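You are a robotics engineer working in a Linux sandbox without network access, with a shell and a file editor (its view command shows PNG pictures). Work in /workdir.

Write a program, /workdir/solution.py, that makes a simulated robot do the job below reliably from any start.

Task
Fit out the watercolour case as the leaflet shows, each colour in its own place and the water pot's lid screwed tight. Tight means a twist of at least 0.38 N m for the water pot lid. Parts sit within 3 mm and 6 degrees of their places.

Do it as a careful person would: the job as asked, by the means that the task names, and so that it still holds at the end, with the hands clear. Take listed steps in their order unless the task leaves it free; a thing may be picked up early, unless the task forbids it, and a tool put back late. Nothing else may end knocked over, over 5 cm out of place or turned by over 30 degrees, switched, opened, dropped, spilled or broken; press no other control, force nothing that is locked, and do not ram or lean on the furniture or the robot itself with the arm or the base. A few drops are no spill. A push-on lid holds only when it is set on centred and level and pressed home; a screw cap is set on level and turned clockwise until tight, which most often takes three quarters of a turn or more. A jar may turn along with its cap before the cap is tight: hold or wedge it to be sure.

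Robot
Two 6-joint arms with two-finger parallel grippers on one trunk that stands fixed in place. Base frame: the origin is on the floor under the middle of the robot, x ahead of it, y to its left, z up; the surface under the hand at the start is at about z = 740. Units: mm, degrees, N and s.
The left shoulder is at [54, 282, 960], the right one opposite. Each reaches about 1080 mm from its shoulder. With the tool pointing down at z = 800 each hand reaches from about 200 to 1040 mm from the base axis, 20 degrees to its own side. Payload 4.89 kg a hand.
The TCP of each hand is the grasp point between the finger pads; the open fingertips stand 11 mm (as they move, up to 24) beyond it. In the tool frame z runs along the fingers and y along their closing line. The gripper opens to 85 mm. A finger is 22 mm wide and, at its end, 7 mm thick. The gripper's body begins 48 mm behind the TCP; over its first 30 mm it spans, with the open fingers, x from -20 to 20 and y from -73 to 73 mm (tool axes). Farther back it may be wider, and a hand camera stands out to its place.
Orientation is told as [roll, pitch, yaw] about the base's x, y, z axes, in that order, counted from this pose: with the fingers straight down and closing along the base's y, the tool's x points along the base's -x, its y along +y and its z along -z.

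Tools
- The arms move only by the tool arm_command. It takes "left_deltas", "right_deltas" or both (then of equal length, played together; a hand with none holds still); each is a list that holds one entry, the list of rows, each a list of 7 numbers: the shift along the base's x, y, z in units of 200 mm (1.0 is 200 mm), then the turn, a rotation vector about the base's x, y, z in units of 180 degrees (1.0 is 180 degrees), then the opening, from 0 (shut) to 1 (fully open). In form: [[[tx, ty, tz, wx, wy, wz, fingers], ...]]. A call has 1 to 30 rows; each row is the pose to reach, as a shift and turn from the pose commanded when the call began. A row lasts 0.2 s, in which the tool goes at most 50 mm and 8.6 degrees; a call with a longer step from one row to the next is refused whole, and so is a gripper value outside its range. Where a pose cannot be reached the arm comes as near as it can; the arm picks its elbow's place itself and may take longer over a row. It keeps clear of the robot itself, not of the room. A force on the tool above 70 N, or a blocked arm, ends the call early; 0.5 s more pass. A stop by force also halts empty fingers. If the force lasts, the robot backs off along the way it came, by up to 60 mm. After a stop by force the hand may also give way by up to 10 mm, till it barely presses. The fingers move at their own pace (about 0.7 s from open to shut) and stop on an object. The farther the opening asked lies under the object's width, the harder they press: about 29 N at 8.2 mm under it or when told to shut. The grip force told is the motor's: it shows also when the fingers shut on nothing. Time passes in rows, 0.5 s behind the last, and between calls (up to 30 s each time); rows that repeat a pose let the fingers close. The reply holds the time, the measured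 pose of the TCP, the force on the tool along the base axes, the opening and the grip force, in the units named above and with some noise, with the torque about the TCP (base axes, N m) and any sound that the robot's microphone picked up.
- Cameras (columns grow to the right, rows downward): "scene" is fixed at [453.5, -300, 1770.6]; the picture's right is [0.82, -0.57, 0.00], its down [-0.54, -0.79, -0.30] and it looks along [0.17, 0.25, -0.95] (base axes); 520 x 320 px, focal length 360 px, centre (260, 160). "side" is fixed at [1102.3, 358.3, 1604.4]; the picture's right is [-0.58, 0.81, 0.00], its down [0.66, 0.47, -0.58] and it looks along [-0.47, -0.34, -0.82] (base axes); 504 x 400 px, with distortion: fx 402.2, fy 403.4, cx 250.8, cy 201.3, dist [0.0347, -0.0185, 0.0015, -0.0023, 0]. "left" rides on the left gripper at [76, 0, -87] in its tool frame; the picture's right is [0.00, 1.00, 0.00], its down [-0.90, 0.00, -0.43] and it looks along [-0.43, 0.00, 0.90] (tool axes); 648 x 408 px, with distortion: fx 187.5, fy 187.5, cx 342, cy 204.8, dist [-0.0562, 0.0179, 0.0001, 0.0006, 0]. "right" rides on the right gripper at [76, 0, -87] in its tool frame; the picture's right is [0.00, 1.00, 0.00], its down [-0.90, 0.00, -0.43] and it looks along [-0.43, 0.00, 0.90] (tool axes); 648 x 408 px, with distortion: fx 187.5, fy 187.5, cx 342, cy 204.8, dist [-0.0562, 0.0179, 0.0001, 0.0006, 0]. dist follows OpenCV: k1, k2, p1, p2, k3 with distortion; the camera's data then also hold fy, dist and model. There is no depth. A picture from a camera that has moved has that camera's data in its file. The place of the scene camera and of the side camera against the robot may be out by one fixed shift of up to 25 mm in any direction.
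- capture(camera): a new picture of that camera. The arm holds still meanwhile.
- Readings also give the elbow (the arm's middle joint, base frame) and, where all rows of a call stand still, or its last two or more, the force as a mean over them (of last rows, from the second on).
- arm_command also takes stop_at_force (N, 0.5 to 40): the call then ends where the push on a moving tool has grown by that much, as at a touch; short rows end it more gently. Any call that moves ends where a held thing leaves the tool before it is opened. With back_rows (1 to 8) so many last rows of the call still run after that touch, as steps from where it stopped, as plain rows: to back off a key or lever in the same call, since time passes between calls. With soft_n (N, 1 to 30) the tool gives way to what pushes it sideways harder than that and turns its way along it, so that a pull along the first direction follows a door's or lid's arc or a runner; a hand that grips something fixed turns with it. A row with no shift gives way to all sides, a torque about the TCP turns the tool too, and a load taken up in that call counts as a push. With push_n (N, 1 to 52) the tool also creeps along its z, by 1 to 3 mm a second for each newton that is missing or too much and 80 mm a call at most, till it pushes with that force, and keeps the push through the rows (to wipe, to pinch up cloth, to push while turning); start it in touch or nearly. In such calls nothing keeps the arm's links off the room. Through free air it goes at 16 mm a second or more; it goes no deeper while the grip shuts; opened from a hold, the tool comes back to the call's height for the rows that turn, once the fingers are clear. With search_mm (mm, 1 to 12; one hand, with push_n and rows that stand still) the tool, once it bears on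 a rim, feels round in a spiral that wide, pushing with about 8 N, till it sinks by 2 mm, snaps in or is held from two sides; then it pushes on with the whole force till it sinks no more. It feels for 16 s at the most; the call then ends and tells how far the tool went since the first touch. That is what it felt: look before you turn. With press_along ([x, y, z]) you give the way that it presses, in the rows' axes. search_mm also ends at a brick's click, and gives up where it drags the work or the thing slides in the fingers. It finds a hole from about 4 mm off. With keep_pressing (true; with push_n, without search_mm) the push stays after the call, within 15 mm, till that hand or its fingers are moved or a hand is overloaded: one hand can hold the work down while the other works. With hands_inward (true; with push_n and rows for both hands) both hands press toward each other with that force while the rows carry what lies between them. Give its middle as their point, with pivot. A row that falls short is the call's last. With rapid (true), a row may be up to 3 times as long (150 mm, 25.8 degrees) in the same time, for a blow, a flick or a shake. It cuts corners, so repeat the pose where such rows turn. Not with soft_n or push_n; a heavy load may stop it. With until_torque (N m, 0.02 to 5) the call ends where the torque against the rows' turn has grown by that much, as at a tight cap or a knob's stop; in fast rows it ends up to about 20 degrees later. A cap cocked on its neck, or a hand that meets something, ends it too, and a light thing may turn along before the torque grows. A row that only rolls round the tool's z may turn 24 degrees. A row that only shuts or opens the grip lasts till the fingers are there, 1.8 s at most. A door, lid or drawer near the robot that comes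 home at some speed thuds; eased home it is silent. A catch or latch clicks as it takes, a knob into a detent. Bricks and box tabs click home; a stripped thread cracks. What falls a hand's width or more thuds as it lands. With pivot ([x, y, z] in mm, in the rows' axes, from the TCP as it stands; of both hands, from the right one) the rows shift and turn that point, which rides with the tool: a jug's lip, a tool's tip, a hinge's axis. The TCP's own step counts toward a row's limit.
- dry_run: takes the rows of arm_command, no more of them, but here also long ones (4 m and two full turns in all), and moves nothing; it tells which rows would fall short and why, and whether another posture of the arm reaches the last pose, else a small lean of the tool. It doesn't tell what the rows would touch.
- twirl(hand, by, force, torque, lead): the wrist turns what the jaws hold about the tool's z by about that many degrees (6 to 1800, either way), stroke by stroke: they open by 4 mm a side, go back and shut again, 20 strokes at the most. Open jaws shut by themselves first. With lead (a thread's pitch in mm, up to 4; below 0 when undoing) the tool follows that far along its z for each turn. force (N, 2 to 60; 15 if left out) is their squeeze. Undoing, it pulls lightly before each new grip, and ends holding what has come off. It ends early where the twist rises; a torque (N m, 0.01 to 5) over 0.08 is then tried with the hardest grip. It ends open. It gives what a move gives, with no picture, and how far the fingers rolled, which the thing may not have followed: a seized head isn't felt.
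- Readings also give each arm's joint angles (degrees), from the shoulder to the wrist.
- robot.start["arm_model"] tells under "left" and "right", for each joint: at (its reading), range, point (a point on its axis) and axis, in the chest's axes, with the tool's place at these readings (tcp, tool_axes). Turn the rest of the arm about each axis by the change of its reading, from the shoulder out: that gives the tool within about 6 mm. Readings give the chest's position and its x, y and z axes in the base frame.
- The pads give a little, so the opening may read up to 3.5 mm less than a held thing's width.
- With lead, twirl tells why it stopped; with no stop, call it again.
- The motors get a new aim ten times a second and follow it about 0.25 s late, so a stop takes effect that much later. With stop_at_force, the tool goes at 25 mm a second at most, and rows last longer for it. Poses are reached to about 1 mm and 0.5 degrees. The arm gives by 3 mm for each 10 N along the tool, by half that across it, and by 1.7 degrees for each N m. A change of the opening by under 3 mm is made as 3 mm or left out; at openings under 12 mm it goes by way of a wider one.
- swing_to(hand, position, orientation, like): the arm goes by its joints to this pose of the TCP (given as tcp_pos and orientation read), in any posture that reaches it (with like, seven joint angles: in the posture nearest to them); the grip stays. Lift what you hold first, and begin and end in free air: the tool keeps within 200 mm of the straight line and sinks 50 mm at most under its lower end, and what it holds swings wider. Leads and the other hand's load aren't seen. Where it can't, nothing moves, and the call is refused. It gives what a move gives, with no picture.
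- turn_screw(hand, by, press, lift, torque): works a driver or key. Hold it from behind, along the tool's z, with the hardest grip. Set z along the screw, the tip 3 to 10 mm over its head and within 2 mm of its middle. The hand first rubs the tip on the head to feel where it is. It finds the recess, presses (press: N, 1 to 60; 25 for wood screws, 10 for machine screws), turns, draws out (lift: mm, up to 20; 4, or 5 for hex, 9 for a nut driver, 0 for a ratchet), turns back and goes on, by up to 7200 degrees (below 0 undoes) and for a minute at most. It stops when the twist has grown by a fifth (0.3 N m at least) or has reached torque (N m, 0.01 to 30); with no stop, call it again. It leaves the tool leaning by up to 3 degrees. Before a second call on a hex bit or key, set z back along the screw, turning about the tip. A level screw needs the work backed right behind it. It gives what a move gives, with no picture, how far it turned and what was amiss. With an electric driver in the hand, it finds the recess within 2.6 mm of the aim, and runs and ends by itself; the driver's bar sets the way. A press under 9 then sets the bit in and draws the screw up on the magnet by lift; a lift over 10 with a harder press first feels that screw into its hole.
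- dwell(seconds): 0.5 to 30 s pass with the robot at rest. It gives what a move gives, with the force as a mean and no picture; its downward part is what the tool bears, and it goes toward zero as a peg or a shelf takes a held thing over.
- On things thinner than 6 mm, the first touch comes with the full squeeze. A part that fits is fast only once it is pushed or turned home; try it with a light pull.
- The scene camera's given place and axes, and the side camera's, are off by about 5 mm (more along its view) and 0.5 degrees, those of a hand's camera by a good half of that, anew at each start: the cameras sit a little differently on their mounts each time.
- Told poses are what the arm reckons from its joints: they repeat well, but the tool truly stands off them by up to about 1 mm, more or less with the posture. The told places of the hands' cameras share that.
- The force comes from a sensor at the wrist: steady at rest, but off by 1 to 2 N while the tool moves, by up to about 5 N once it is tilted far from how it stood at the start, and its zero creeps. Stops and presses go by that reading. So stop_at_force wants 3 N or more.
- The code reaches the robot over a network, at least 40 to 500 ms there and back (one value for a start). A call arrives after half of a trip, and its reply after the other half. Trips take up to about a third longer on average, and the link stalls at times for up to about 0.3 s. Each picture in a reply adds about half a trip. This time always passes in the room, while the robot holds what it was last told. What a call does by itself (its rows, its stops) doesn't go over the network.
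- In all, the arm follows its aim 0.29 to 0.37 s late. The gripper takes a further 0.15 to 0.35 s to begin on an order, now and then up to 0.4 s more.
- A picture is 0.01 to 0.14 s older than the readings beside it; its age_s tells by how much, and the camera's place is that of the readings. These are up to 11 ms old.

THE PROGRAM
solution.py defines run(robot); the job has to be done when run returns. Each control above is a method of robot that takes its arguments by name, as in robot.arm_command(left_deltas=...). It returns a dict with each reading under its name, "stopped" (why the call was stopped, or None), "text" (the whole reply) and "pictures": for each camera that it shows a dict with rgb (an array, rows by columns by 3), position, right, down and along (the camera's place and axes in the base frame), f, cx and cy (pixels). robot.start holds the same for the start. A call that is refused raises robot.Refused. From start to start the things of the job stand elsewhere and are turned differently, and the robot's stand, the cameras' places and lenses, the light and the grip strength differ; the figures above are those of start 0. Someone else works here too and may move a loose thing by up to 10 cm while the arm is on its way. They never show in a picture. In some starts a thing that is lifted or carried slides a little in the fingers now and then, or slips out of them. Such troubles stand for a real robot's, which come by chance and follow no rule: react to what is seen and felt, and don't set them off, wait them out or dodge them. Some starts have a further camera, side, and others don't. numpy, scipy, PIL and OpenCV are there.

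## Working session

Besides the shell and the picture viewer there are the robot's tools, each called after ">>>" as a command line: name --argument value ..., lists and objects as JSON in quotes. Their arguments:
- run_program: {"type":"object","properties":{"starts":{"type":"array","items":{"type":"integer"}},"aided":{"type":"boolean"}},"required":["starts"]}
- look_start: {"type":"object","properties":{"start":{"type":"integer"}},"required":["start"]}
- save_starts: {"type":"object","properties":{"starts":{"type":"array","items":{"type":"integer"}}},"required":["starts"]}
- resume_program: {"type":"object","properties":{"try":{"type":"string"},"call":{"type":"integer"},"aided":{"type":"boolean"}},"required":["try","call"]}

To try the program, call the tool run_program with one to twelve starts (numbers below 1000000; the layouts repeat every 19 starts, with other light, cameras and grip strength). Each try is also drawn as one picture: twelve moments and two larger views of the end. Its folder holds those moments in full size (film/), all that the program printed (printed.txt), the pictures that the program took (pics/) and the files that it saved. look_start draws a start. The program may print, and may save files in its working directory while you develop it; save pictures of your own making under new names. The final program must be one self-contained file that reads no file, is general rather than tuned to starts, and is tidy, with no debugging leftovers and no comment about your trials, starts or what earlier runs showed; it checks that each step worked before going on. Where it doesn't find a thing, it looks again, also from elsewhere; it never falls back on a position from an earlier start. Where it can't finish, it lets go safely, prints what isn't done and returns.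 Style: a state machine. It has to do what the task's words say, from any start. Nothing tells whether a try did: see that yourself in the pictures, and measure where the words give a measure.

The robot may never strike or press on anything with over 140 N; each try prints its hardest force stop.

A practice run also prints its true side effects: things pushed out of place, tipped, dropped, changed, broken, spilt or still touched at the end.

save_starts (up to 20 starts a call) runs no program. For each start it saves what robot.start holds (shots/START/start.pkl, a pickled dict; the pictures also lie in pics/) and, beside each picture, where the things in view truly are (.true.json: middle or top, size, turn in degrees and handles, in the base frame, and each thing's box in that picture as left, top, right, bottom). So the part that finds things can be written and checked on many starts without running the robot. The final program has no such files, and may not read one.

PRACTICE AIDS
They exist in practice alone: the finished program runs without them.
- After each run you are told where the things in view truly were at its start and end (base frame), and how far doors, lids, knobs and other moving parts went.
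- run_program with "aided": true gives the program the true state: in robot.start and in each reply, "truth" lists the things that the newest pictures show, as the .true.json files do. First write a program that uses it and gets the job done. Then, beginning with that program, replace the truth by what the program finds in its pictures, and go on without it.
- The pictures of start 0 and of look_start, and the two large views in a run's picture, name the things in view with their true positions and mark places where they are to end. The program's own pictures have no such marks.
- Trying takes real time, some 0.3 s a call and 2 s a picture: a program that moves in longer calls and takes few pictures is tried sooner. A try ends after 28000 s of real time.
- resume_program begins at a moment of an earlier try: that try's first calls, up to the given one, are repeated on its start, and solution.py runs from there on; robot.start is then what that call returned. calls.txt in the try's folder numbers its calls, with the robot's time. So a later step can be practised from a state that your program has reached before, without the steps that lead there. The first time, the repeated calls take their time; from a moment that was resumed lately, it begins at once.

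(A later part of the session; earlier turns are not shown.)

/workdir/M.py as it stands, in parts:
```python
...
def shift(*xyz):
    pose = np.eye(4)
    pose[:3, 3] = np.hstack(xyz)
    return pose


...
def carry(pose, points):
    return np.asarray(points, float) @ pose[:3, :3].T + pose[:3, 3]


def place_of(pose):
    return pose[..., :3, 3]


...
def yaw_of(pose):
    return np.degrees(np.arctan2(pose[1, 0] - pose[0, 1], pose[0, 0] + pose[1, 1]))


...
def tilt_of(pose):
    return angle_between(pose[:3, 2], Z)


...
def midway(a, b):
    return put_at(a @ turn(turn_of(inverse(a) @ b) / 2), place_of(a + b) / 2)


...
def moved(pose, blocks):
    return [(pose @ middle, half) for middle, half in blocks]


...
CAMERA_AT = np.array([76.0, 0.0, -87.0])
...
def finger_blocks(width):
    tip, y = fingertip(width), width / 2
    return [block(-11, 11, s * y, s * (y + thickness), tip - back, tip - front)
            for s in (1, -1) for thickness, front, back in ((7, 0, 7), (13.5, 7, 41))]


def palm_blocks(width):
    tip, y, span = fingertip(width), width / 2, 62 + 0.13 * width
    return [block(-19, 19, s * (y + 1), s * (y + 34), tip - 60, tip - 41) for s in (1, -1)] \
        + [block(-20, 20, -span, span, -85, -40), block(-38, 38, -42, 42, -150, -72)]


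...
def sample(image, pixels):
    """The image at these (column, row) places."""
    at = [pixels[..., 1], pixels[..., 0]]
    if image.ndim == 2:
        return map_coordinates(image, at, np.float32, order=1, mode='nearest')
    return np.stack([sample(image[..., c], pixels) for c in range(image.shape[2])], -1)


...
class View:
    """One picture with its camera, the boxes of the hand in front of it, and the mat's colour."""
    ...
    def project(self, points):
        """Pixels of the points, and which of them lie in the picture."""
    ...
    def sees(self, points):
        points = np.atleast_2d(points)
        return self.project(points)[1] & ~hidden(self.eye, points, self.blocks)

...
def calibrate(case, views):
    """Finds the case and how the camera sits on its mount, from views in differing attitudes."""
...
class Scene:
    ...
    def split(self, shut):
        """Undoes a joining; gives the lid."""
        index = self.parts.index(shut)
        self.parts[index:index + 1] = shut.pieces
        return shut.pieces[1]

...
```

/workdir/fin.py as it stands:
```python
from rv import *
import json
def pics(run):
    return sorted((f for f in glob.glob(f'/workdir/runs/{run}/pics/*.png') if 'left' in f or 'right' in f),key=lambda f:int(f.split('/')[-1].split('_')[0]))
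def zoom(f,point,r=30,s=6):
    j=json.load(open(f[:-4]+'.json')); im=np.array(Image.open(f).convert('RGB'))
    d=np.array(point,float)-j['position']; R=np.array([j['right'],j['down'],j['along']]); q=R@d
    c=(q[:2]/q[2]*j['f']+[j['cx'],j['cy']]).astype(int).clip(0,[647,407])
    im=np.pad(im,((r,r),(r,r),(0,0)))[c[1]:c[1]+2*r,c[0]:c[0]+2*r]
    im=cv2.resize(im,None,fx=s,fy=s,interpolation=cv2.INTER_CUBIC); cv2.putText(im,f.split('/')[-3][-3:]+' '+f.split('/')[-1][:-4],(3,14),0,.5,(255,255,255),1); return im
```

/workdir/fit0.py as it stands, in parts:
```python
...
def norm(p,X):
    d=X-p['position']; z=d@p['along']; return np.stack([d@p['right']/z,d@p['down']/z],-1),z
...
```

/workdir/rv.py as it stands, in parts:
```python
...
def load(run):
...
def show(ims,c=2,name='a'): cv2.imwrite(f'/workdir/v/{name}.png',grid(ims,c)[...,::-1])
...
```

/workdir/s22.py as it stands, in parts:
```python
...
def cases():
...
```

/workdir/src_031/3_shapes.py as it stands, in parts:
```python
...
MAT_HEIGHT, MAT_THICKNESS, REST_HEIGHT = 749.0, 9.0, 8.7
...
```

View /workdir/v/a.png

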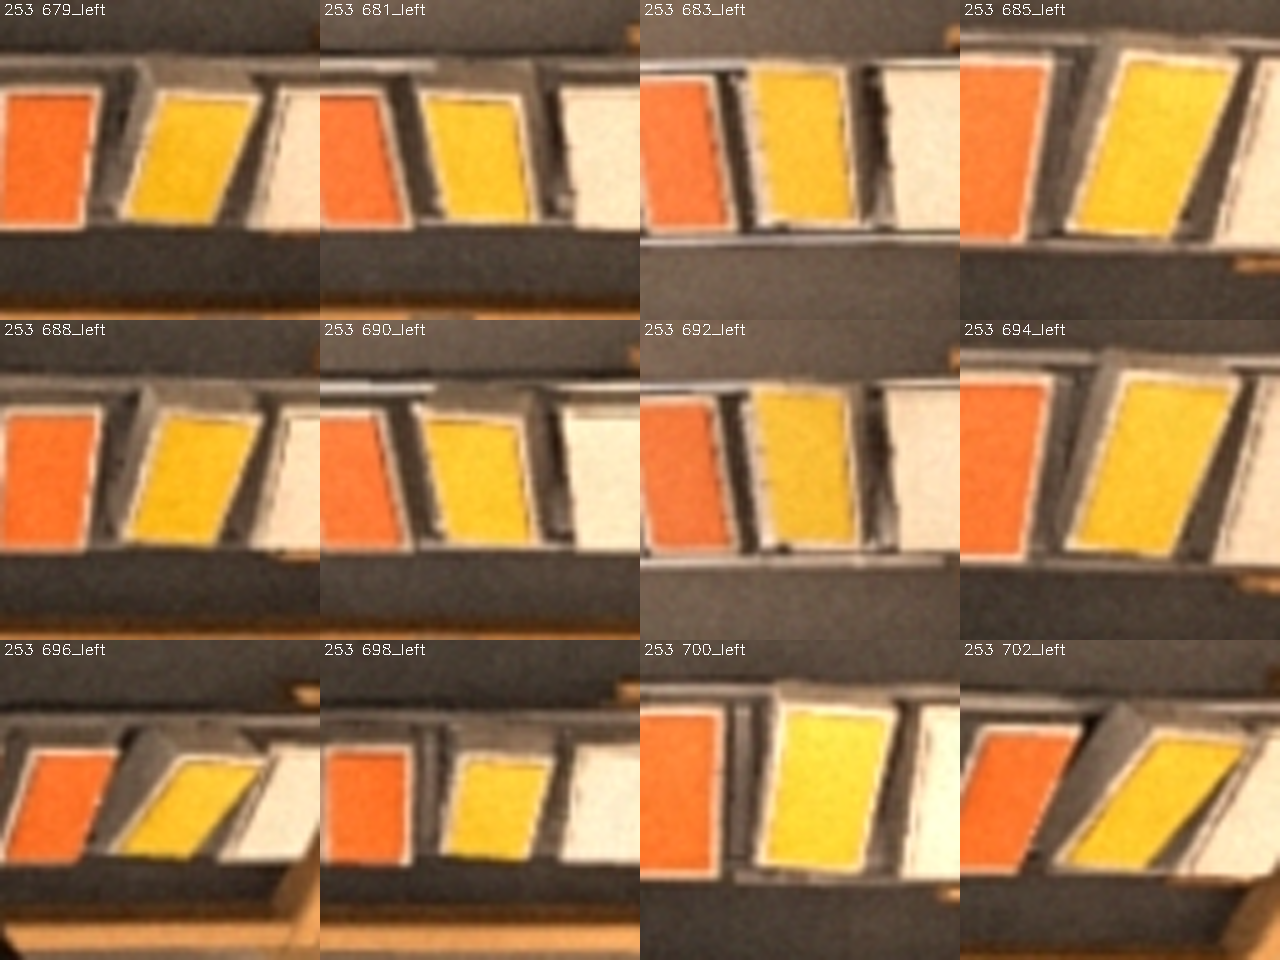

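```bash
cd /workdir && export OMP_NUM_THREADS=1 && python - <<'E'
from fin import *
C={250:(714,40),251:(815,-10),252:(715,-9),253:(816,40),254:(665,-10),255:(813,39),256:(715,-160),257:(665,40),258:(715,40),259:(665,-60),260:(815,-160),261:(815,-10)}
ims=[]
for n,(x,y) in C.items():
    f=pics('031_start%d'%n)[-1]; im=zoom(f,[x,y,760],165,1.3); ims.append(im[60:370])
show(ims,3)
E
cat src/4_vision.py src/7_arm.py; sed -n 28,72p src/6_scene.py
```

```text
# ---------------------------------------------------------------- seeing

FINGER_ROW = 224


def sample(image, pixels):
    """The image at these (column, row) places."""
    at = [pixels[..., 1], pixels[..., 0]]
    if image.ndim == 2:
        return map_coordinates(image, at, np.float32, order=1, mode='nearest')
    return np.stack([sample(image[..., c], pixels) for c in range(image.shape[2])], -1)


def edge_field(rgb):
    """Edge directions as doubled-angle vectors: long at a clear edge, whatever its polarity."""
    r, g, b = cv2.split(np.log(cv2.GaussianBlur(np.float32(rgb), (0, 0), 0.7) + 25))
    total = 0
    for channel in ((r + g + b) / 3, 1.5 * (r - b), 2 * g - r - b):
        dy, dx = np.gradient(channel)
        total = total + (dx + 1j * dy) ** 2
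    peak = cv2.dilate(np.abs(total).astype(np.float32), np.ones((3, 3)))
    return (total / (peak + 0.035 ** 2)).astype(np.complex64)


class View:
    """One picture with its camera, the boxes of the hand in front of it, and the mat's colour."""

    def __init__(self, picture, mount, blocks, wood):
        u, _, vt = np.linalg.svd(np.array([picture['right'], picture['down'], picture['along']], float).T)
        self.told = shift(picture['position'])
        self.told[:3, :3] = u @ vt
        self.focal = np.array([picture['f'], picture.get('fy', picture['f'])])
        self.centre = np.array([picture['cx'], picture['cy']])
        self.dist = picture.get('dist', np.zeros(5))
        self.rgb = np.ascontiguousarray(picture['rgb'], np.uint8)
        self.blocks, self.wood = blocks, wood
        self.maps = {}
        self.mount(mount)

    def mount(self, correction):
        self.pose = self.told @ correction
        self.eye = place_of(self.pose)

    def project(self, points):
        """Pixels of the points, and which of them lie in the picture."""
        local = (points - self.eye) @ self.pose[:3, :3]
        depth = np.maximum(local[..., 2], 1)
        x, y = local[..., 0] / depth, local[..., 1] / depth
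        k1, k2, p1, p2, k3 = self.dist
        r2 = np.minimum(x * x + y * y, 4)
        gain = 1 + r2 * (k1 + r2 * (k2 + r2 * k3))
        bent = np.stack([x * gain + 2 * p1 * x * y + p2 * (r2 + 2 * x * x),
                         y * gain + 2 * p2 * x * y + p1 * (r2 + 2 * y * y)], -1)
        pixels = bent * self.focal + self.centre
        (rows, columns, _), column, row = self.rgb.shape, pixels[..., 0], pixels[..., 1]
        inside = (r2 < 2.4) & (depth > 15) & (column > 4) & (row > 4) & (column < columns - 5) & (row < rows - 5)
        return pixels, inside

    def slope(self, points):
        """Pixels per mm along the base's axes, as N x 2 x 3."""
        pixels = self.project(points[:, None] + 0.05 * np.eye(4, 3))[0]
        return (pixels[:, :3] - pixels[:, 3:]).swapaxes(1, 2) / 0.05

    def sees(self, points):
        points = np.atleast_2d(points)
        return self.project(points)[1] & ~hidden(self.eye, points, self.blocks)

    def colour(self, points):
        return np.median(sample(self.rgb, self.project(points)[0]), 0)

    def ceiling(self):
        """The level at which each channel clips."""
        if 'ceiling' not in self.maps:
            self.maps['ceiling'] = np.percentile(self.rgb[::2, ::2].reshape(-1, 3), 99.9, axis=0)
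        return self.maps['ceiling']

    def tint(self, name):
        if name not in self.maps:
            r, g, b = cv2.split(cv2.GaussianBlur(np.float32(self.rgb), (0, 0), 0.6))
            wr, wg, wb = map(float, self.wood)
            if name == 'wood':
                value = r - 0.8 * b
            elif name == 'white':
                value = 1.5 * (np.minimum(np.minimum(r, g), b) - 0.7 * wb / wr * np.maximum(np.maximum(r, g), b))
            elif name == 'grey':
                value = 150 * np.log((b + 3) / (r + 3) * wr / wb).clip(0, 0.4) * (4 * r / wr - 1.6).clip(0, 1)
            elif name == 'red':
                value = wg / wr * r - g
            elif name == 'yellow':
                value = np.maximum(1.5 * (wb / wg * g - b), 2.5 * (np.minimum(r, g) - 220))
            else:
                value = 1.5 * (b - wb / wr * r)
            self.maps[name] = value
        return self.maps[name]

    def edges_at(self, pixels):
        """The edge field at pixels that are given as complex numbers."""
        if 'edges' not in self.maps:
            self.maps['edges'] = edge_field(self.rgb)
        rows, columns = self.rgb.shape[:2]
        return self.maps['edges'][np.clip(pixels.imag + 0.5, 0, rows - 1).astype(int),
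                                  np.clip(pixels.real + 0.5, 0, columns - 1).astype(int)]


def match_edges(shape, pose, view, reach, blocks):
    """Seeks the shape's edges in a view, within reach pixels of where the pose puts them.

    Gives the points in sight, their pixel shift per mm, the offsets found and which were found.
    """
    step = shape.steps(pose[None], view.eye)[0]
    points = carry(pose, shape.points[step != 0])
    tangents = shape.tangents[step != 0] @ pose[:3, :3].T * step[step != 0, None]
    sight = points - view.eye
    margin = np.linalg.norm(sight, axis=1, keepdims=True) / view.focal[0]
    outside = points - 2 * margin * unit(np.cross(tangents, sight))
    pixels, keep = view.project(points)
    if shape.blocks:
        keep &= ~hidden(view.eye, outside + sight, view.blocks + blocks + moved(pose, shape.blocks))
        keep &= ~hidden(view.eye, points - 0.5 * unit(sight), moved(pose, shape.blocks))
    else:
        keep &= ~hidden(view.eye, outside - 2 * unit(sight), view.blocks + blocks)
    points, pixels = points[keep], pixels[keep]
    slope = view.slope(points)
    along = unit(np.einsum('nij,nj->ni', slope, tangents[keep]))
    across = along[:, ::-1] * [1, -1]
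    stations = np.arange(-reach - 1, reach + 1.01, 0.5)
    strip = pixels[:, None, None] + stations[:, None, None] * across[:, None, None] \
        + np.array([-1, 0, 1])[:, None] * along[:, None, None]
    profile = sample(view.tint(shape.tint), strip).mean(2)
    rise, stations = profile[:, 2:] - profile[:, :-2], stations[1:-1]
    before, middle, after = rise[:, :-2], rise[:, 1:-1], rise[:, 2:]
    peaks = (middle >= before) & (middle >= after) & (middle > 2.5)
    best = np.argmax(peaks * np.sqrt(np.abs(middle)) * np.exp(-(stations[1:-1] / reach) ** 2), 1)
    a, b, c, found = (m[np.arange(len(best)), best] for m in (before, middle, after, peaks))
    offsets = stations[best + 1] + 0.25 * (a - c) / np.minimum(a - 2 * b + c, -1e-6)
    return points, np.einsum('ni,nij->nj', across, slope), np.where(found, offsets, 0), found


def rigid_rows(points, gains, frame):
    """Pixel shifts per mm and per degree of a motion in this frame."""
    gains = gains @ frame[:3, :3]
    return np.hstack([gains, np.radians(np.cross(carry(inverse(frame), points), gains))])


def motion(vector):
    return shift(vector[:3]) @ turn(vector[3:])


def robust_step(rows, offsets, state, spread, scale):
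    """The change of state that explains the offsets, with outliers weighed down."""
    prior = np.diag(1 / np.square(spread))
    change, weights = np.zeros(len(state)), 1 / (1 + (offsets / (2 * scale)) ** 2)
    for _ in range(5):
        weighed = rows.T * weights
        change = np.linalg.solve(weighed @ rows + prior, weighed @ offsets - prior @ state)
        weights = 1 / (1 + ((offsets - rows @ change) / scale) ** 2)
    return change


def fit(shape, pose, views, spread, blocks=(), axes=np.eye(4), reaches=(4, 3, 2, 2)):
    """Refines a pose; spread tells how free it is along and about the axes.

    Gives the pose and the share of the shape's edges that are seen where it puts them.
    """
    frame = put_at(axes, place_of(pose))
    start, state, share = inverse(frame) @ pose, np.zeros(6), 0.0
    for reach in reaches if views else ():
        matches = [match_edges(shape, pose, view, reach, list(blocks)) for view in views]
        points, gains, offsets, found = (np.concatenate(m) for m in zip(*matches))
        if found.sum() < 8:
            return pose, 0.0
        rows = rigid_rows(points[found], gains[found], put_at(frame, place_of(pose)))
        change = robust_step(rows, offsets[found], state, spread, reach / 4)
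        state += change
        pose = frame @ motion(state) @ start
        share = np.exp(-(offsets[found] - rows @ change) ** 2).sum() / (len(found) + 4)
    return pose, share


def best_of(fits):
    return max(fits, key=lambda result: result[1])


def calibrate(case, views):
    """Finds the case and how the camera sits on its mount, from views in differing attitudes."""
    spread = [30, 30, 0.3, 0.02, 0.02, 10, 1, 1, 1, 0.1, 0.1, 0.1]
    start, state, share = case, np.zeros(12), 0.0
    for reach in (9, 7, 5, 4, 3, 2, 2):
        rows, offsets, total = [], [], 0
        for view in views:
            points, gains, offset, found = match_edges(CASE, case, view, reach, [])
            rows.append(np.hstack([rigid_rows(points, gains, case), -rigid_rows(points, gains, view.pose)])[found])
            offsets.append(offset[found])
            total += len(found)
        rows, offsets = np.vstack(rows), np.concatenate(offsets)
        change = robust_step(rows, offsets, state, spread, reach / 4)
        state += change
        case, mount = start @ motion(state[:6]), motion(state[6:])
        for view in views:
            view.mount(mount)
        share = np.exp(-(offsets - rows @ change) ** 2).sum() / (total + 4)
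    return case, mount, share


def has_hue(colours, wood, hues):
    """Which colours differ from wood and lie in these ranges."""
    logs = np.log((colours + 3.0) / wood)
    green, blue = logs[..., 1] - logs[..., 0], logs[..., 2] - logs[..., 0]
    fits = np.hypot(green, blue) > 0.2
    for value, (low, high) in zip((green, blue, logs[..., 2]), hues):
        fits &= (low < value) & (value < high)
    return fits


def plan_maps(views, area, z, cell, hues):
    """The views' edges on a level plane, and where they show these hues; columns run along x, rows along y."""
    x0, x1, y0, y1 = area
    x, y = np.meshgrid(np.arange(x0, x1, cell), np.arange(y0, y1, cell))
    points = np.stack([x, y, np.full(x.shape, z)], -1)
    edges, patches, weights = 0, np.zeros(x.shape), 1e-3
    for view in views:
        pixels, inside = view.project(points)
        inside &= pixels[..., 1] < FINGER_ROW
        sight = points - view.eye
        weight = inside * (200 * sight[..., 2] / np.einsum('ijk,ijk->ij', sight, sight)) ** 2
        picture = cv2.remap(view.rgb, pixels.astype(np.float32), None, cv2.INTER_LINEAR,
                            borderMode=cv2.BORDER_REPLICATE)
        edges, weights = edges + weight * edge_field(picture), weights + weight
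        if hues:
            patches += weight * has_hue(picture, view.wood, hues)
    return edges / weights, patches / weights


def spot(shape, views, area, heights, yaws, cell, hues=None):
    """Yields poses of an upright shape whose origin lies at one of these heights, the likeliest first."""
    step = shape.steps(np.eye(4)[None], Z * 1e5)[0]
    upper = (step != 0) & (shape.points[:, 2] > shape.points[step != 0, 2].max() - 11)
    points, tangents = shape.points[upper], shape.tangents[upper]
    radius = int(np.linalg.norm(points[:, :2], axis=1).max() / cell) + 1
    girth, scores = np.abs(points[:, :2]).max(0).min(), []
    for z in heights:
        field, patches = plan_maps(views, area, z + points[:, 2].mean(), cell, hues)
        parts = [cv2.GaussianBlur(part.astype(np.float32), (0, 0), 1.0) for part in (field.real, field.imag)]
        bonus = 0.25 * cv2.GaussianBlur(np.float32(patches), (0, 0), 0.7 * girth / cell)
        for yaw in yaws:
            column, row = np.round(carry(spin(yaw), points)[:, :2] / cell).astype(int).T + radius
            kernel = np.zeros((2 * radius + 1,) * 2, np.complex64)
            np.add.at(kernel, (row, column), -(carry(spin(yaw), tangents) @ [1, 1j, 0]) ** 2 / len(points))
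            scores.append(bonus + sum(cv2.filter2D(part, -1, k.copy(), borderType=cv2.BORDER_CONSTANT)
                                      for part, k in zip(parts, (kernel.real, kernel.imag))))
    best, which, options = np.max(scores, 0), np.argmax(scores, 0), list(itertools.product(heights, yaws))
    while best.max() > 0:
        row, column = np.unravel_index(best.argmax(), best.shape)
        z, yaw = options[which[row, column]]
        yield shift(area[0] + column * cell, area[2] + row * cell, z) @ spin(yaw)
        cv2.circle(best, (int(column), int(row)), int(20 / cell), -1.0, -1)


# ---------------------------------------------------------------- the arms

class Setback(Exception):
    """Something went otherwise than planned."""


class Arm:
    """One arm: its readings, its commanded pose (aim), its reach and its camera."""

    def __init__(self, robot, name):
        start = robot.start
        self.robot, self.name, self.side = robot, name, 1 if name == 'left' else -1
        self.shoulder = np.add(start['arm_model'][name]['point'][0], start['chest position'])
        self.mount, self.wood = np.eye(4), np.ones(3)
        self.read(start)
        self.aim, self.opening = self.pose, FULL_OPENING

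    def read(self, reply):
        roll, pitch, yaw = reply[f'{self.name}_orientation']
        self.pose = shift(reply[f'{self.name}_tcp_pos']) @ spin(yaw) @ turn(pitch * Y) @ turn(roll * X) @ DOWN
        self.width, self.squeeze = reply[f'{self.name}_width'], reply[f'{self.name}_grasp_force']
        self.torque = np.array(reply[f'{self.name}_wrist_torque'])

    def wrist(self, position, axis):
        """For a TCP and tool axis: the wrist's joints, its middle link's direction and the arm's stretch."""
        joint = position - 242 * axis
        x, y, _ = joint - self.shoulder
        azimuth = np.arctan2(y, x) + self.side * np.arcsin(134 / max(np.hypot(x, y), 134))
        across = np.array([-np.sin(azimuth), np.cos(azimuth), 0])
        link = unit(np.cross(axis, across))
        way = joint - 100 * link - self.shoulder
        joints = joint - np.array([0 * link, 100 * link, 100 * link - 127 * self.side * across])
        return joints, link, np.linalg.norm(way - (way @ across) * across)

    def roll(self, tool):
        """The last joint's angle at this pose."""
        _, link, _ = self.wrist(place_of(tool), tool[:3, 2])
        return np.degrees(np.arctan2(-link @ tool[:3, 1], -link @ tool[:3, 0]))

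    def posed(self, position, axis, roll):
        _, link, _ = self.wrist(position, axis)
        tool = shift(position)
        tool[:3, :3] = np.c_[-link, np.cross(link, axis), axis]
        return tool @ spin(-roll)

    def reaches(self, tool, slack=0):
        return self.wrist(place_of(tool), tool[:3, 2])[2] < 809 + slack and abs(self.roll(tool)) < 168 + slack

    def room(self, tool, obstacles, limit, load=()):
        """How far the hand, the wrist and a load stay from the obstacles at this pose, up to a limit."""
        points = np.vstack([hand_points(round(self.opening)), np.reshape(load, (-1, 3))])
        joints = self.wrist(place_of(tool), tool[:3, 2])[0]
        return min(obstacles.gap(carry(tool, points), limit), obstacles.gap(joints, limit + 60) - 60)

    def drawn_in(self, tool):
        """The pose, moved toward the shoulder as far as the arm's length demands."""
        joints, _, stretch = self.wrist(place_of(tool), tool[:3, 2])
        return shift(unit((self.shoulder - joints[0]) * [1, 1, 0]) * 1.1 * max(0, stretch - 806)) @ tool

    def line(self, start, goal, step, arc=8):
        """Poses along a straight line, in steps that a row can take and with the roll kept in range."""
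        ends = np.array([[*place_of(pose), *pose[:3, 2], self.roll(pose)] for pose in (start, goal)])
        count = max(1, int(np.ceil(np.linalg.norm(ends[1, :3] - ends[0, :3]) / step)))
        while True:
            poses = [self.posed(p[:3], unit(p[3:6]), p[6]) for p in np.linspace(*ends, count + 1)]
            widest = max(angle_apart(a, b) for a, b in zip(poses, poses[1:]))
            if widest < arc + 0.2:
                return poses[1:]
            count = int(count * widest / arc) + 1

    def play(self, poses, **options):
        """Runs through poses in as few calls as may be; tells whether a stop that was asked for ended it."""
        while poses:
            batch = list(itertools.takewhile(lambda pose: angle_apart(self.aim, pose) < 150, poses[:30]))
            rows = [[*place_of(pose - self.aim) / 200, *turn_of(pose @ inverse(self.aim)) / 180,
                     self.opening / FULL_OPENING] for pose in batch]
            try:
                reply = self.robot.arm_command(**{f'{self.name}_deltas': [np.array(rows).tolist()]}, **options)
            except self.robot.Refused as refusal:
                raise Setback(f'a move was refused: {refusal}') from refusal
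            self.read(reply)
            poses, self.aim = poses[len(batch):], batch[-1]
            if reply['stopped']:
                self.aim = self.pose
                if 'asked' in reply['stopped'] or 'search_mm' in options and 'sank' in reply['stopped']:
                    return True
                raise Setback(reply['stopped'])
        return False

    def go(self, *goals):
        """Moves through free air, pausing at each corner."""
        legs = zip((self.aim,) + goals, goals)
        self.play([pose for start, goal in legs for pose in self.line(start, goal, 45) + [goal]])
        error = place_of(self.pose - self.aim)
        if np.linalg.norm(error) > 5 or angle_apart(self.pose, self.aim) > 4:
            self.aim = self.pose
            raise Setback(f'the {self.name} arm fell short')
        self.aim = shift(0.3 * error) @ self.aim

    def withdraw(self, way):
        """Leaves what it has touched, gently at first."""
        near = shift(9 * unit(way)) @ self.aim
        self.play(self.line(self.aim, near, 3) + self.line(near, self.drawn_in(shift(way) @ self.aim), 15))
        self.aim = self.pose

    def feel(self, goal, creep, step, force):
        """Moves toward a goal, in short steps over the last stretch; tells whether something was touched."""
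        way = place_of(goal - self.aim)
        near = shift(-unit(way) * min(creep, 0.9 * np.linalg.norm(way))) @ goal
        return self.play(self.line(self.aim, near, 4.5) + self.line(near, goal, step), stop_at_force=force)

    def press(self, poses, force, **options):
        """Runs through poses while pushing along the tool, then takes the push off; gives the torque under it."""
        ended = self.play(poses, push_n=force, **options)
        torque = self.torque
        if not ended:
            self.aim = self.pose @ shift(0.3 * force * Z)
            self.play([self.pose])
        return torque

    def idle_torque(self):
        """The mean of a few readings at rest."""
        readings = []
        for _ in range(4):
            self.play([self.aim])
            readings.append(self.torque)
        return np.mean(readings, 0)

    def is_laden(self):
        """Whether the jaws press on something."""
        return self.squeeze > 3 and self.width > 8

    def set_jaws(self, opening):
        self.opening = float(np.clip(opening, 0, FULL_OPENING))
        self.play([self.aim] * 2)

    def look(self):
        """A picture, with the camera placed by the tool's reading so that seeing and gripping agree."""
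        picture = self.robot.capture(camera=self.name)['pictures'][self.name]
        picture = dict(picture, position=carry(self.pose, CAMERA_AT))
        hand = moved(self.pose, finger_blocks(self.width) + palm_blocks(self.width))
        return View(picture, self.mount, hand, self.wood)
        return self.kind is PAN and not is_coloured(self.paint)

    def shows_cake(self):
        """Whether a close look found a cake of paint on this pan's top."""
        top, bottom = self.cake_signs
        return top is not None and (top > 1 or bottom is not None and top >= bottom)

    def is_doubtful(self):
        """Whether this is a pan that has yet to show its paint from above."""
        return self.kind is PAN and (self.paint is None or self.is_pale() and not self.shows_cake())

    def is_bound_for_seat(self):
        """Whether the part may go straight to its seat; a lid that leans is first laid flat, to be held level."""
        is_leaning_lid = self.kind is LID and tilt_of(self.pose) > 3 and self.tries < 4
        return not (self.is_doubtful() or self.in_the_way or is_leaning_lid)

    def is_ready(self):
        """Whether nothing is left to do with this part but to seat it."""
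        return not (self.is_doubtful() or self.kind is LID or self.kind is SHUT_POT and not self.is_tight)

    def is_miscast(self):
        """Whether this is a pan that was dealt a colour which suits it badly."""
        return self.kind is PAN and not self.is_doubtful() and self.paint[self.colour()] > self.paint.min() + 1

    def colour_costs(self):
        """How badly this pan, as it was seen, would fill the place of each colour."""
        if self.pose is None:
            return np.ones(len(PAINTS))
        costs = np.minimum(BLANK_COSTS if self.paint is None else self.paint, 1.5 if self.is_doubtful() else 3)
        return costs - 5 * self.share - 0.05 * np.eye(len(PAINTS))[self.colour()]

    def looks_right(self, pose, views):
        """Whether the views show this part's colour and face at a pose."""
        if self.kind is not PAN:
            return hue_fits(self.kind, pose, views) and not (self.kind is RAIL and is_overturned(pose, views))
        costs = paint_costs(pose, views)
        return costs is not None and costs[self.colour()] < costs.min() + 0.6

    def take(self, sighting):
        if self.pose is not None and self.pose[:3, 2] @ sighting.pose[:3, 2] < 0:
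            self.turn_over()
        paint = sighting.paint if tilt_of(sighting.pose) < 45 else None
        self.paint = paint if paint is None or self.paint is None else (self.paint + 2 * paint) / 3
        self.pose, self.share = sighting.pose, sighting.share
```

View /workdir/v/a.png

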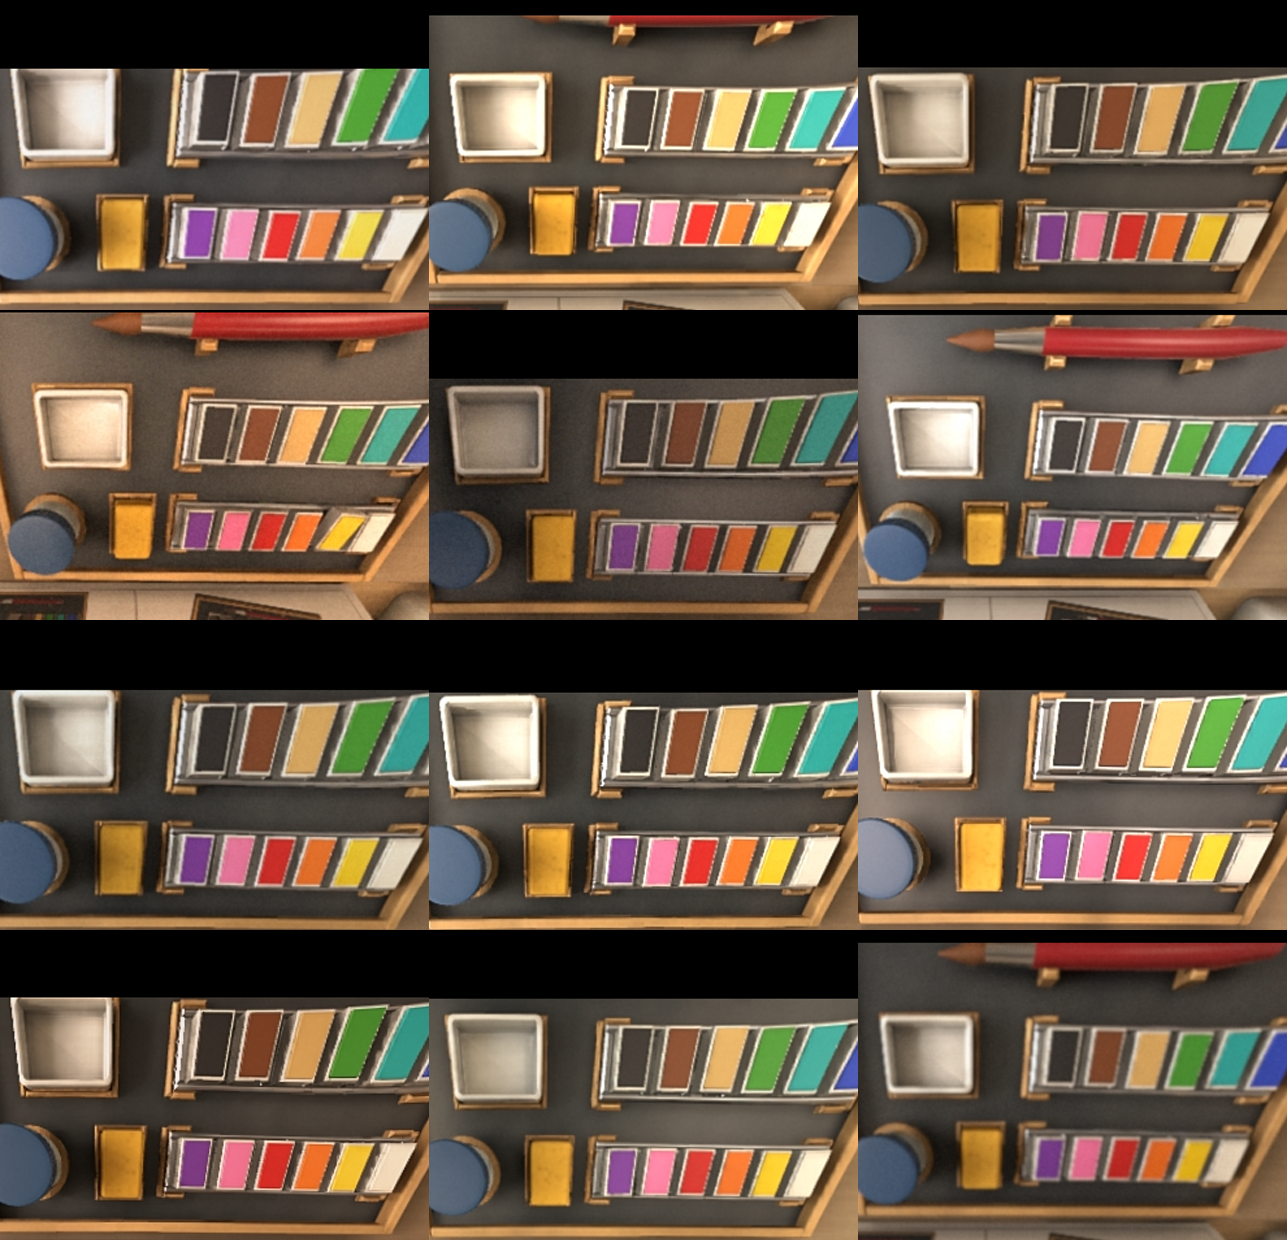

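```bash
cd /workdir && export OMP_NUM_THREADS=1 && cat >> fin.py <<'E'
LOC=np.array([[0,1,0],[-np.cos(np.radians(25.5)),0,-np.sin(np.radians(25.5))],[-np.sin(np.radians(25.5)),0,np.cos(np.radians(25.5))]]).T
def mkview(f,mount=np.eye(4),wood=np.ones(3),width=85):
    j=json.load(open(f[:-4]+'.json')); j['rgb']=np.array(Image.open(f).convert('RGB'))
    tool=np.eye(4); tool[:3,:3]=np.array([j['right'],j['down'],j['along']]).T@LOC.T; tool[:3,3]=j['position']-tool[:3,:3]@CAMERA_AT
    v=View(j,mount,moved(tool,finger_blocks(width)+palm_blocks(width)),wood); v.tool=tool; v.f=f; return v
def num(f): return int(f.split('/')[-1].split('_')[0])
def rebuild(run,case_xy):
    fs=[f for f in pics(run) if num(f)>0]; cal={}; cases=[]
    for h,s in (('left',1),('right',-1)):
        L=[f for f in fs if h in f]; L=[f for f in L if json.load(open(f[:-4]+'.json'))['position'][2]<1100][:5]
        vs=[mkview(f) for f in L]; case,mount,share=calibrate(shift(*case_xy,MAT_HEIGHT),vs)
        mat=carry(case,[[x,s*y,0] for x in range(-160,80,12) for y in range(170,410,12)])
        cal[h]=mount,np.median(np.vstack([sample(v.rgb,v.project(mat[v.sees(mat)])[0]) for v in vs]),0); cases.append(case)
    F={num(f):f for f in fs}
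    def get(n,width=85): return mkview(F[n],*cal['left' if 'left' in F[n] else 'right'],width)
    return midway(*cases),F,get
def P(p): return '(%.1f %.1f %.1f t%.1f y%.1f)'%(*place_of(p),tilt_of(p),yaw_of(p))
E
python - <<'E'
from fin import *
case,F,get=rebuild('031_start253',(815,40)); print(P(case))
ns=[n for n in F if 190<n<300]
for n in ns:
    v=get(n); print(n,F[n][-9:-4],place_of(v.tool).round(),end=' | ')
ns=[n for n in ns if np.linalg.norm(get(n).eye[:2]-[860,134])<200]
show([zoom(F[n],[860,134,770],40,2.5) for n in ns[:36]],6)
E
sed -n 95,221p src/3_shapes.py
```

```text
(815.7 39.4 748.9 t0.0 y0.1)
194 _left [825. 460. 844.] | 196 _left [729. 425. 824.] | 198 _left [815. 355. 844.] | 200 _left [715. 339. 825.] | 202 _left [785. 326. 806.] | 205 _left [857. 286. 844.] | 207 _left [826. 383. 824.] | 213 _left [862. 160. 814.] | 219 _left [862. 161. 834.] | 221 _left [813. 454. 835.] | 223 _left [739. 522. 815.] | 234 _left [863.  68. 852.] | 236 _left [862. 200. 852.] | 238 _left [931. 200. 892.] | 240 _left [912.  68. 864.] | 243 _left [860.  70. 852.] | 245 _left [860. 202. 851.] | 247 _left [931. 201. 892.] | 249 _left [912.  69. 863.] | 251 _left [827. 459. 844.] | 253 _left [732. 424. 824.] | 260 _left [861. 110. 815.] | 265 _left [862. 108. 834.] | 267 _left [678.  84. 859.] | 269 _left [608. 154. 815.] | 276 _left [863.  83. 815.] | 281 _left [862.  83. 835.] | 283 _left [623. 360. 843.] | 285 _left [642. 460. 824.] | 292 _left [861.  57. 815.] | 297 _left [862.  57. 835.] | 299 _left [552. 247. 814.] |             blocks += [block(x + s * a, x + s * (a + 2.8), y - b - 2.8, y + b + 2.8, FLOOR, 12),
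                       block(x - a - 2.8, x + a + 2.8, y + s * b, y + s * (b + 2.8), FLOOR, 12)]
        blocks += [block(FORK_X + s * 6, FORK_X + s * 10, y - 4, y + 4, FLOOR, 22) for y in FORK_YS]
    blocks += [block(FORK_X - 10, FORK_X + 10, y - 4, y + 4, FLOOR, 14) for y in FORK_YS]
    for k in range(16):
        blocks += moved(shift(RING_AT, 0) @ spin(22.5 * k), [block(19.8, 23.5, -4.6, 4.6, FLOOR, 15)])
    return blocks


def case_shape():
    blocks = case_blocks()
    samples = np.vstack([ridges(corners(*b), 4.0) for b in blocks])
    samples[:, 0, 2] = np.maximum(samples[:, 0, 2], FLOOR) + 0.8
    inside = (np.abs(samples[:, 0, 0]) < 85) & (np.abs(samples[:, 0, 1]) < 146)
    return Shape('wood', samples[inside], blocks=blocks)


CASE = case_shape()
CASE_OUTLINE = block(-92, 92, -153, 153, 0, 60)
CASE_FLOOR = block(-92, 92, -153, 153, 0, FLOOR)

# The work station, in the frame of the case as it stands on its mat at first.
MAT_HEIGHT, MAT_THICKNESS, REST_HEIGHT = 749.0, 9.0, 8.7
TABLE = block(-202, 230, -535, 535, -50, -MAT_THICKNESS)
MAT = block(-174, 105, -431, 431, -MAT_THICKNESS, 0)
LEAFLET_STAND = moved(shift(118.5, 0, 1) @ turn(20 * Y), [block(0, 80, -262, 158, -12, 310)]) \
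    + [block(108, 130, -262, 158, -MAT_THICKNESS, 4), block(130, 300, -262, 158, -MAT_THICKNESS, 30)]
TUB = block(119, 300, 216, 502, -MAT_THICKNESS, 64)
BRUSH_REST = [block(-154, -133, y - 4, y + 4, 0, 22) for y in (-30, 49)]
FURNITURE = LEAFLET_STAND + [TUB] + BRUSH_REST


# Hues: ranges of green to red, of blue to red and of blue itself, as logarithms and against the mat's.
ANY = (-9, 9)
ANY_HUE = (ANY, ANY, ANY)
GREY, WHITE = ((-0.05, 0.5), (0.1, 0.9), ANY), ((-0.05, 0.5), (0.1, 0.9), (0.25, 9))
BLUE, YELLOW, RED = ((0.2, 9), (0.55, 9), ANY), ((-0.3, 0.3), (-9, -0.2), ANY), ((-9, -0.35), (-9, 0.1), ANY)


class Kind:
    """A sort of part. Its origin is in its middle, z points up and the fingers close along y.

    depth: how far beyond its middle the fingertips go. offsets: where along a side it may be held.
    leans: how far the tool may lean on it while it is seated. turns: the yaws that seat it alike,
    or for a round part the tool's headings. squeeze: how far under its width the jaws are sent,
    give: how far under it they may then stand.
    """

    def __init__(self, size, shape, hues, depth, offsets=(0,), leans=15, turns=(0, 180), squeeze=10,
                 give=4.5, is_round=False, body=None):
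        self.size, self.shape, self.hues = np.array(size, float), shape, hues
        self.depth, self.offsets, self.leans, self.turns = depth, offsets, leans, turns
        self.squeeze, self.give, self.is_round, self.is_long = squeeze, give, is_round, size[0] > 100
        half = self.size / 2
        if is_round:
            self.body = [(spin(yaw), half * [1, 0.58, 1]) for yaw in (0, 60, 120)]
        else:
            self.body = [body or (np.eye(4), half)]

    def stretch(self, width):
        """By what factor squeeze and give grow in a hold across this width."""
        return max(1.0, width / self.size[1])

    def height(self, poses):
        """How far the middle lies above the lowest point in these attitudes."""
        up = np.abs(poses[..., 2, :3])
        if self.is_round:
            return (np.hypot(up[..., 0], up[..., 1]) * self.size[0] + up[..., 2] * self.size[2]) / 2
        return up @ self.size / 2


PAN_EDGES = box_edges((9.7, 15.2, -4.5), (9.7, 15.2, 6))
RIM_EDGES = box_edges((9.7, 15.2, 4.5), (9.7, 15.2, 6))
CAKE = decal(rectangle(7.8, 13.3), 6.2, 3.0)
PAINTED_PAN = Shape('white', PAN_EDGES, [CAKE], shading=0.7)
WHITE_TOP, PAINTED_TOP = Shape('white', RIM_EDGES, shading=0.7), Shape('white', RIM_EDGES, [CAKE], shading=0.7)
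PAN_ON_ITS_SIDE = Shape('white', box_edges((9.2, 15.2, -6.5), (9.2, 15.2, 6.5)), shading=0.7)
POT_EDGES = round_edges((18, -21), (19.3, -18.5), (19.3, 4), (16.3, 21))
SHUT_POT_EDGES = round_edges((18, -22.5), (19.3, -20), (20.3, 9.5), (20.3, 22))
HANDLE_EDGES = ridges(stack((circle(3, 12), -62), (circle(5, 12), -35), (circle(5, 12), 62))[:, [2, 0, 1]], 4.0)
ANY_HEADING = (0, 30, -30, 60, -60, 90, -90)

RAIL = Kind((161, 37, 8), Shape('grey', box_edges((80.5, 18.5, 1), (80.5, 18.5, 2.5), (78, 17, 5))), GREY, 2.0,
            offsets=(0, 0.12, -0.12, 0.24, -0.24, 0.34, -0.34))
PAN = Kind((19, 30, 14), Shape('white', PAN_EDGES, shading=0.7), ANY_HUE, 0.5,
           offsets=(0, 0.18, -0.18, 0.36, -0.36), leans=5)
SPONGE = Kind((40, 26, 20), Shape('yellow', box_edges((19.3, 12.3, -9), (19.7, 13, 9.5))), YELLOW, 3.0,
              offsets=(0, 0.2, -0.2), give=9.5)
DISH = Kind((52, 40, 15), Shape('white', box_edges((24, 18, -7.5), (26, 20, 7.5)), shading=0.7), WHITE, 1.5,
            offsets=(0, 0.2, -0.2))
POT = Kind((38.6, 38.6, 42), Shape('cool', POT_EDGES, [decal(circle(13.3), 21, 4.0)]), GREY, 7.0,
           turns=ANY_HEADING, is_round=True)
LID = Kind((40.6, 40.6, 13), Shape('cool', round_edges((19.8, -6.5), (20.3, 6))), BLUE, 3.5,
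           leans=0, turns=(110, 90), is_round=True)
SHUT_POT = Kind((40.6, 40.6, 45), Shape('cool', SHUT_POT_EDGES), BLUE, -15.0,
                leans=0, turns=ANY_HEADING, give=6.0, is_round=True)
BRUSH = Kind((124, 10, 10), Shape('red', HANDLE_EDGES), RED, 4.0, offsets=(0.1, 0, 0.2), turns=(0,),
             body=block(-62, 112, -5, 5, -5, 5))

# The paints in the leaflet's order, each with its colour as a multiple of the mat's.
PAINTS = {'white': (1.56, 1.86, 2.29), 'yellow': (1.75, 1.69, 0.56), 'orange': (1.76, 1.00, 0.54),
          'red': (1.38, 0.41, 0.48), 'pink': (1.61, 1.05, 1.76), 'purple': (0.87, 0.57, 1.61),
          'blue': (0.41, 0.63, 1.94), 'teal': (0.37, 1.36, 1.70), 'green': (0.53, 1.19, 0.57),
          'beige': (1.49, 1.43, 1.16), 'brown': (0.92, 0.68, 0.60), 'black': (0.40, 0.43, 0.53)}
SHADED_WHITE = (1.5, 1.62, 1.85)
PALE = [list(PAINTS).index(colour) for colour in ('white', 'beige')]
BLANK_COSTS = np.array([0.0] + [1.0] * (len(PAINTS) - 1))

Step = namedtuple('Step', 'name kind seat')


def leaflet():
    """The parts in the order of the leaflet, each with its pose in the case."""
    steps = [Step(f'{row} rail', RAIL, shift(x, RAIL_Y, FLOOR + 4) @ spin(90))
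             for row, x in zip(('back', 'front'), RAIL_ROWS)]
    for number, colour in enumerate(PAINTS):
        cell = RAIL_ROWS[number // 6], RAIL_Y + (2.5 - number % 6) * CELL_PITCH
        steps.append(Step(f'{colour} pan', PAN, shift(cell, FLOOR + 10) @ spin(90)))
    return steps + [Step('sponge', SPONGE, shift(SPONGE_AT, FLOOR + 10)),
                    Step('dish', DISH, shift(DISH_AT, FLOOR + 7.5) @ spin(90)),
                    Step('water pot', POT, shift(RING_AT, FLOOR + 21)),
                    Step('lid', LID, shift(RING_AT, FLOOR + 48.5)),
                    Step('brush', BRUSH, shift(FORK_X, 32.3, 19) @ spin(-90))]


LEAFLET = leaflet()
SHUT_POT_STEP = Step('shut water pot', SHUT_POT, shift(RING_AT, FLOOR + SHUT_POT.size[2] / 2))
```

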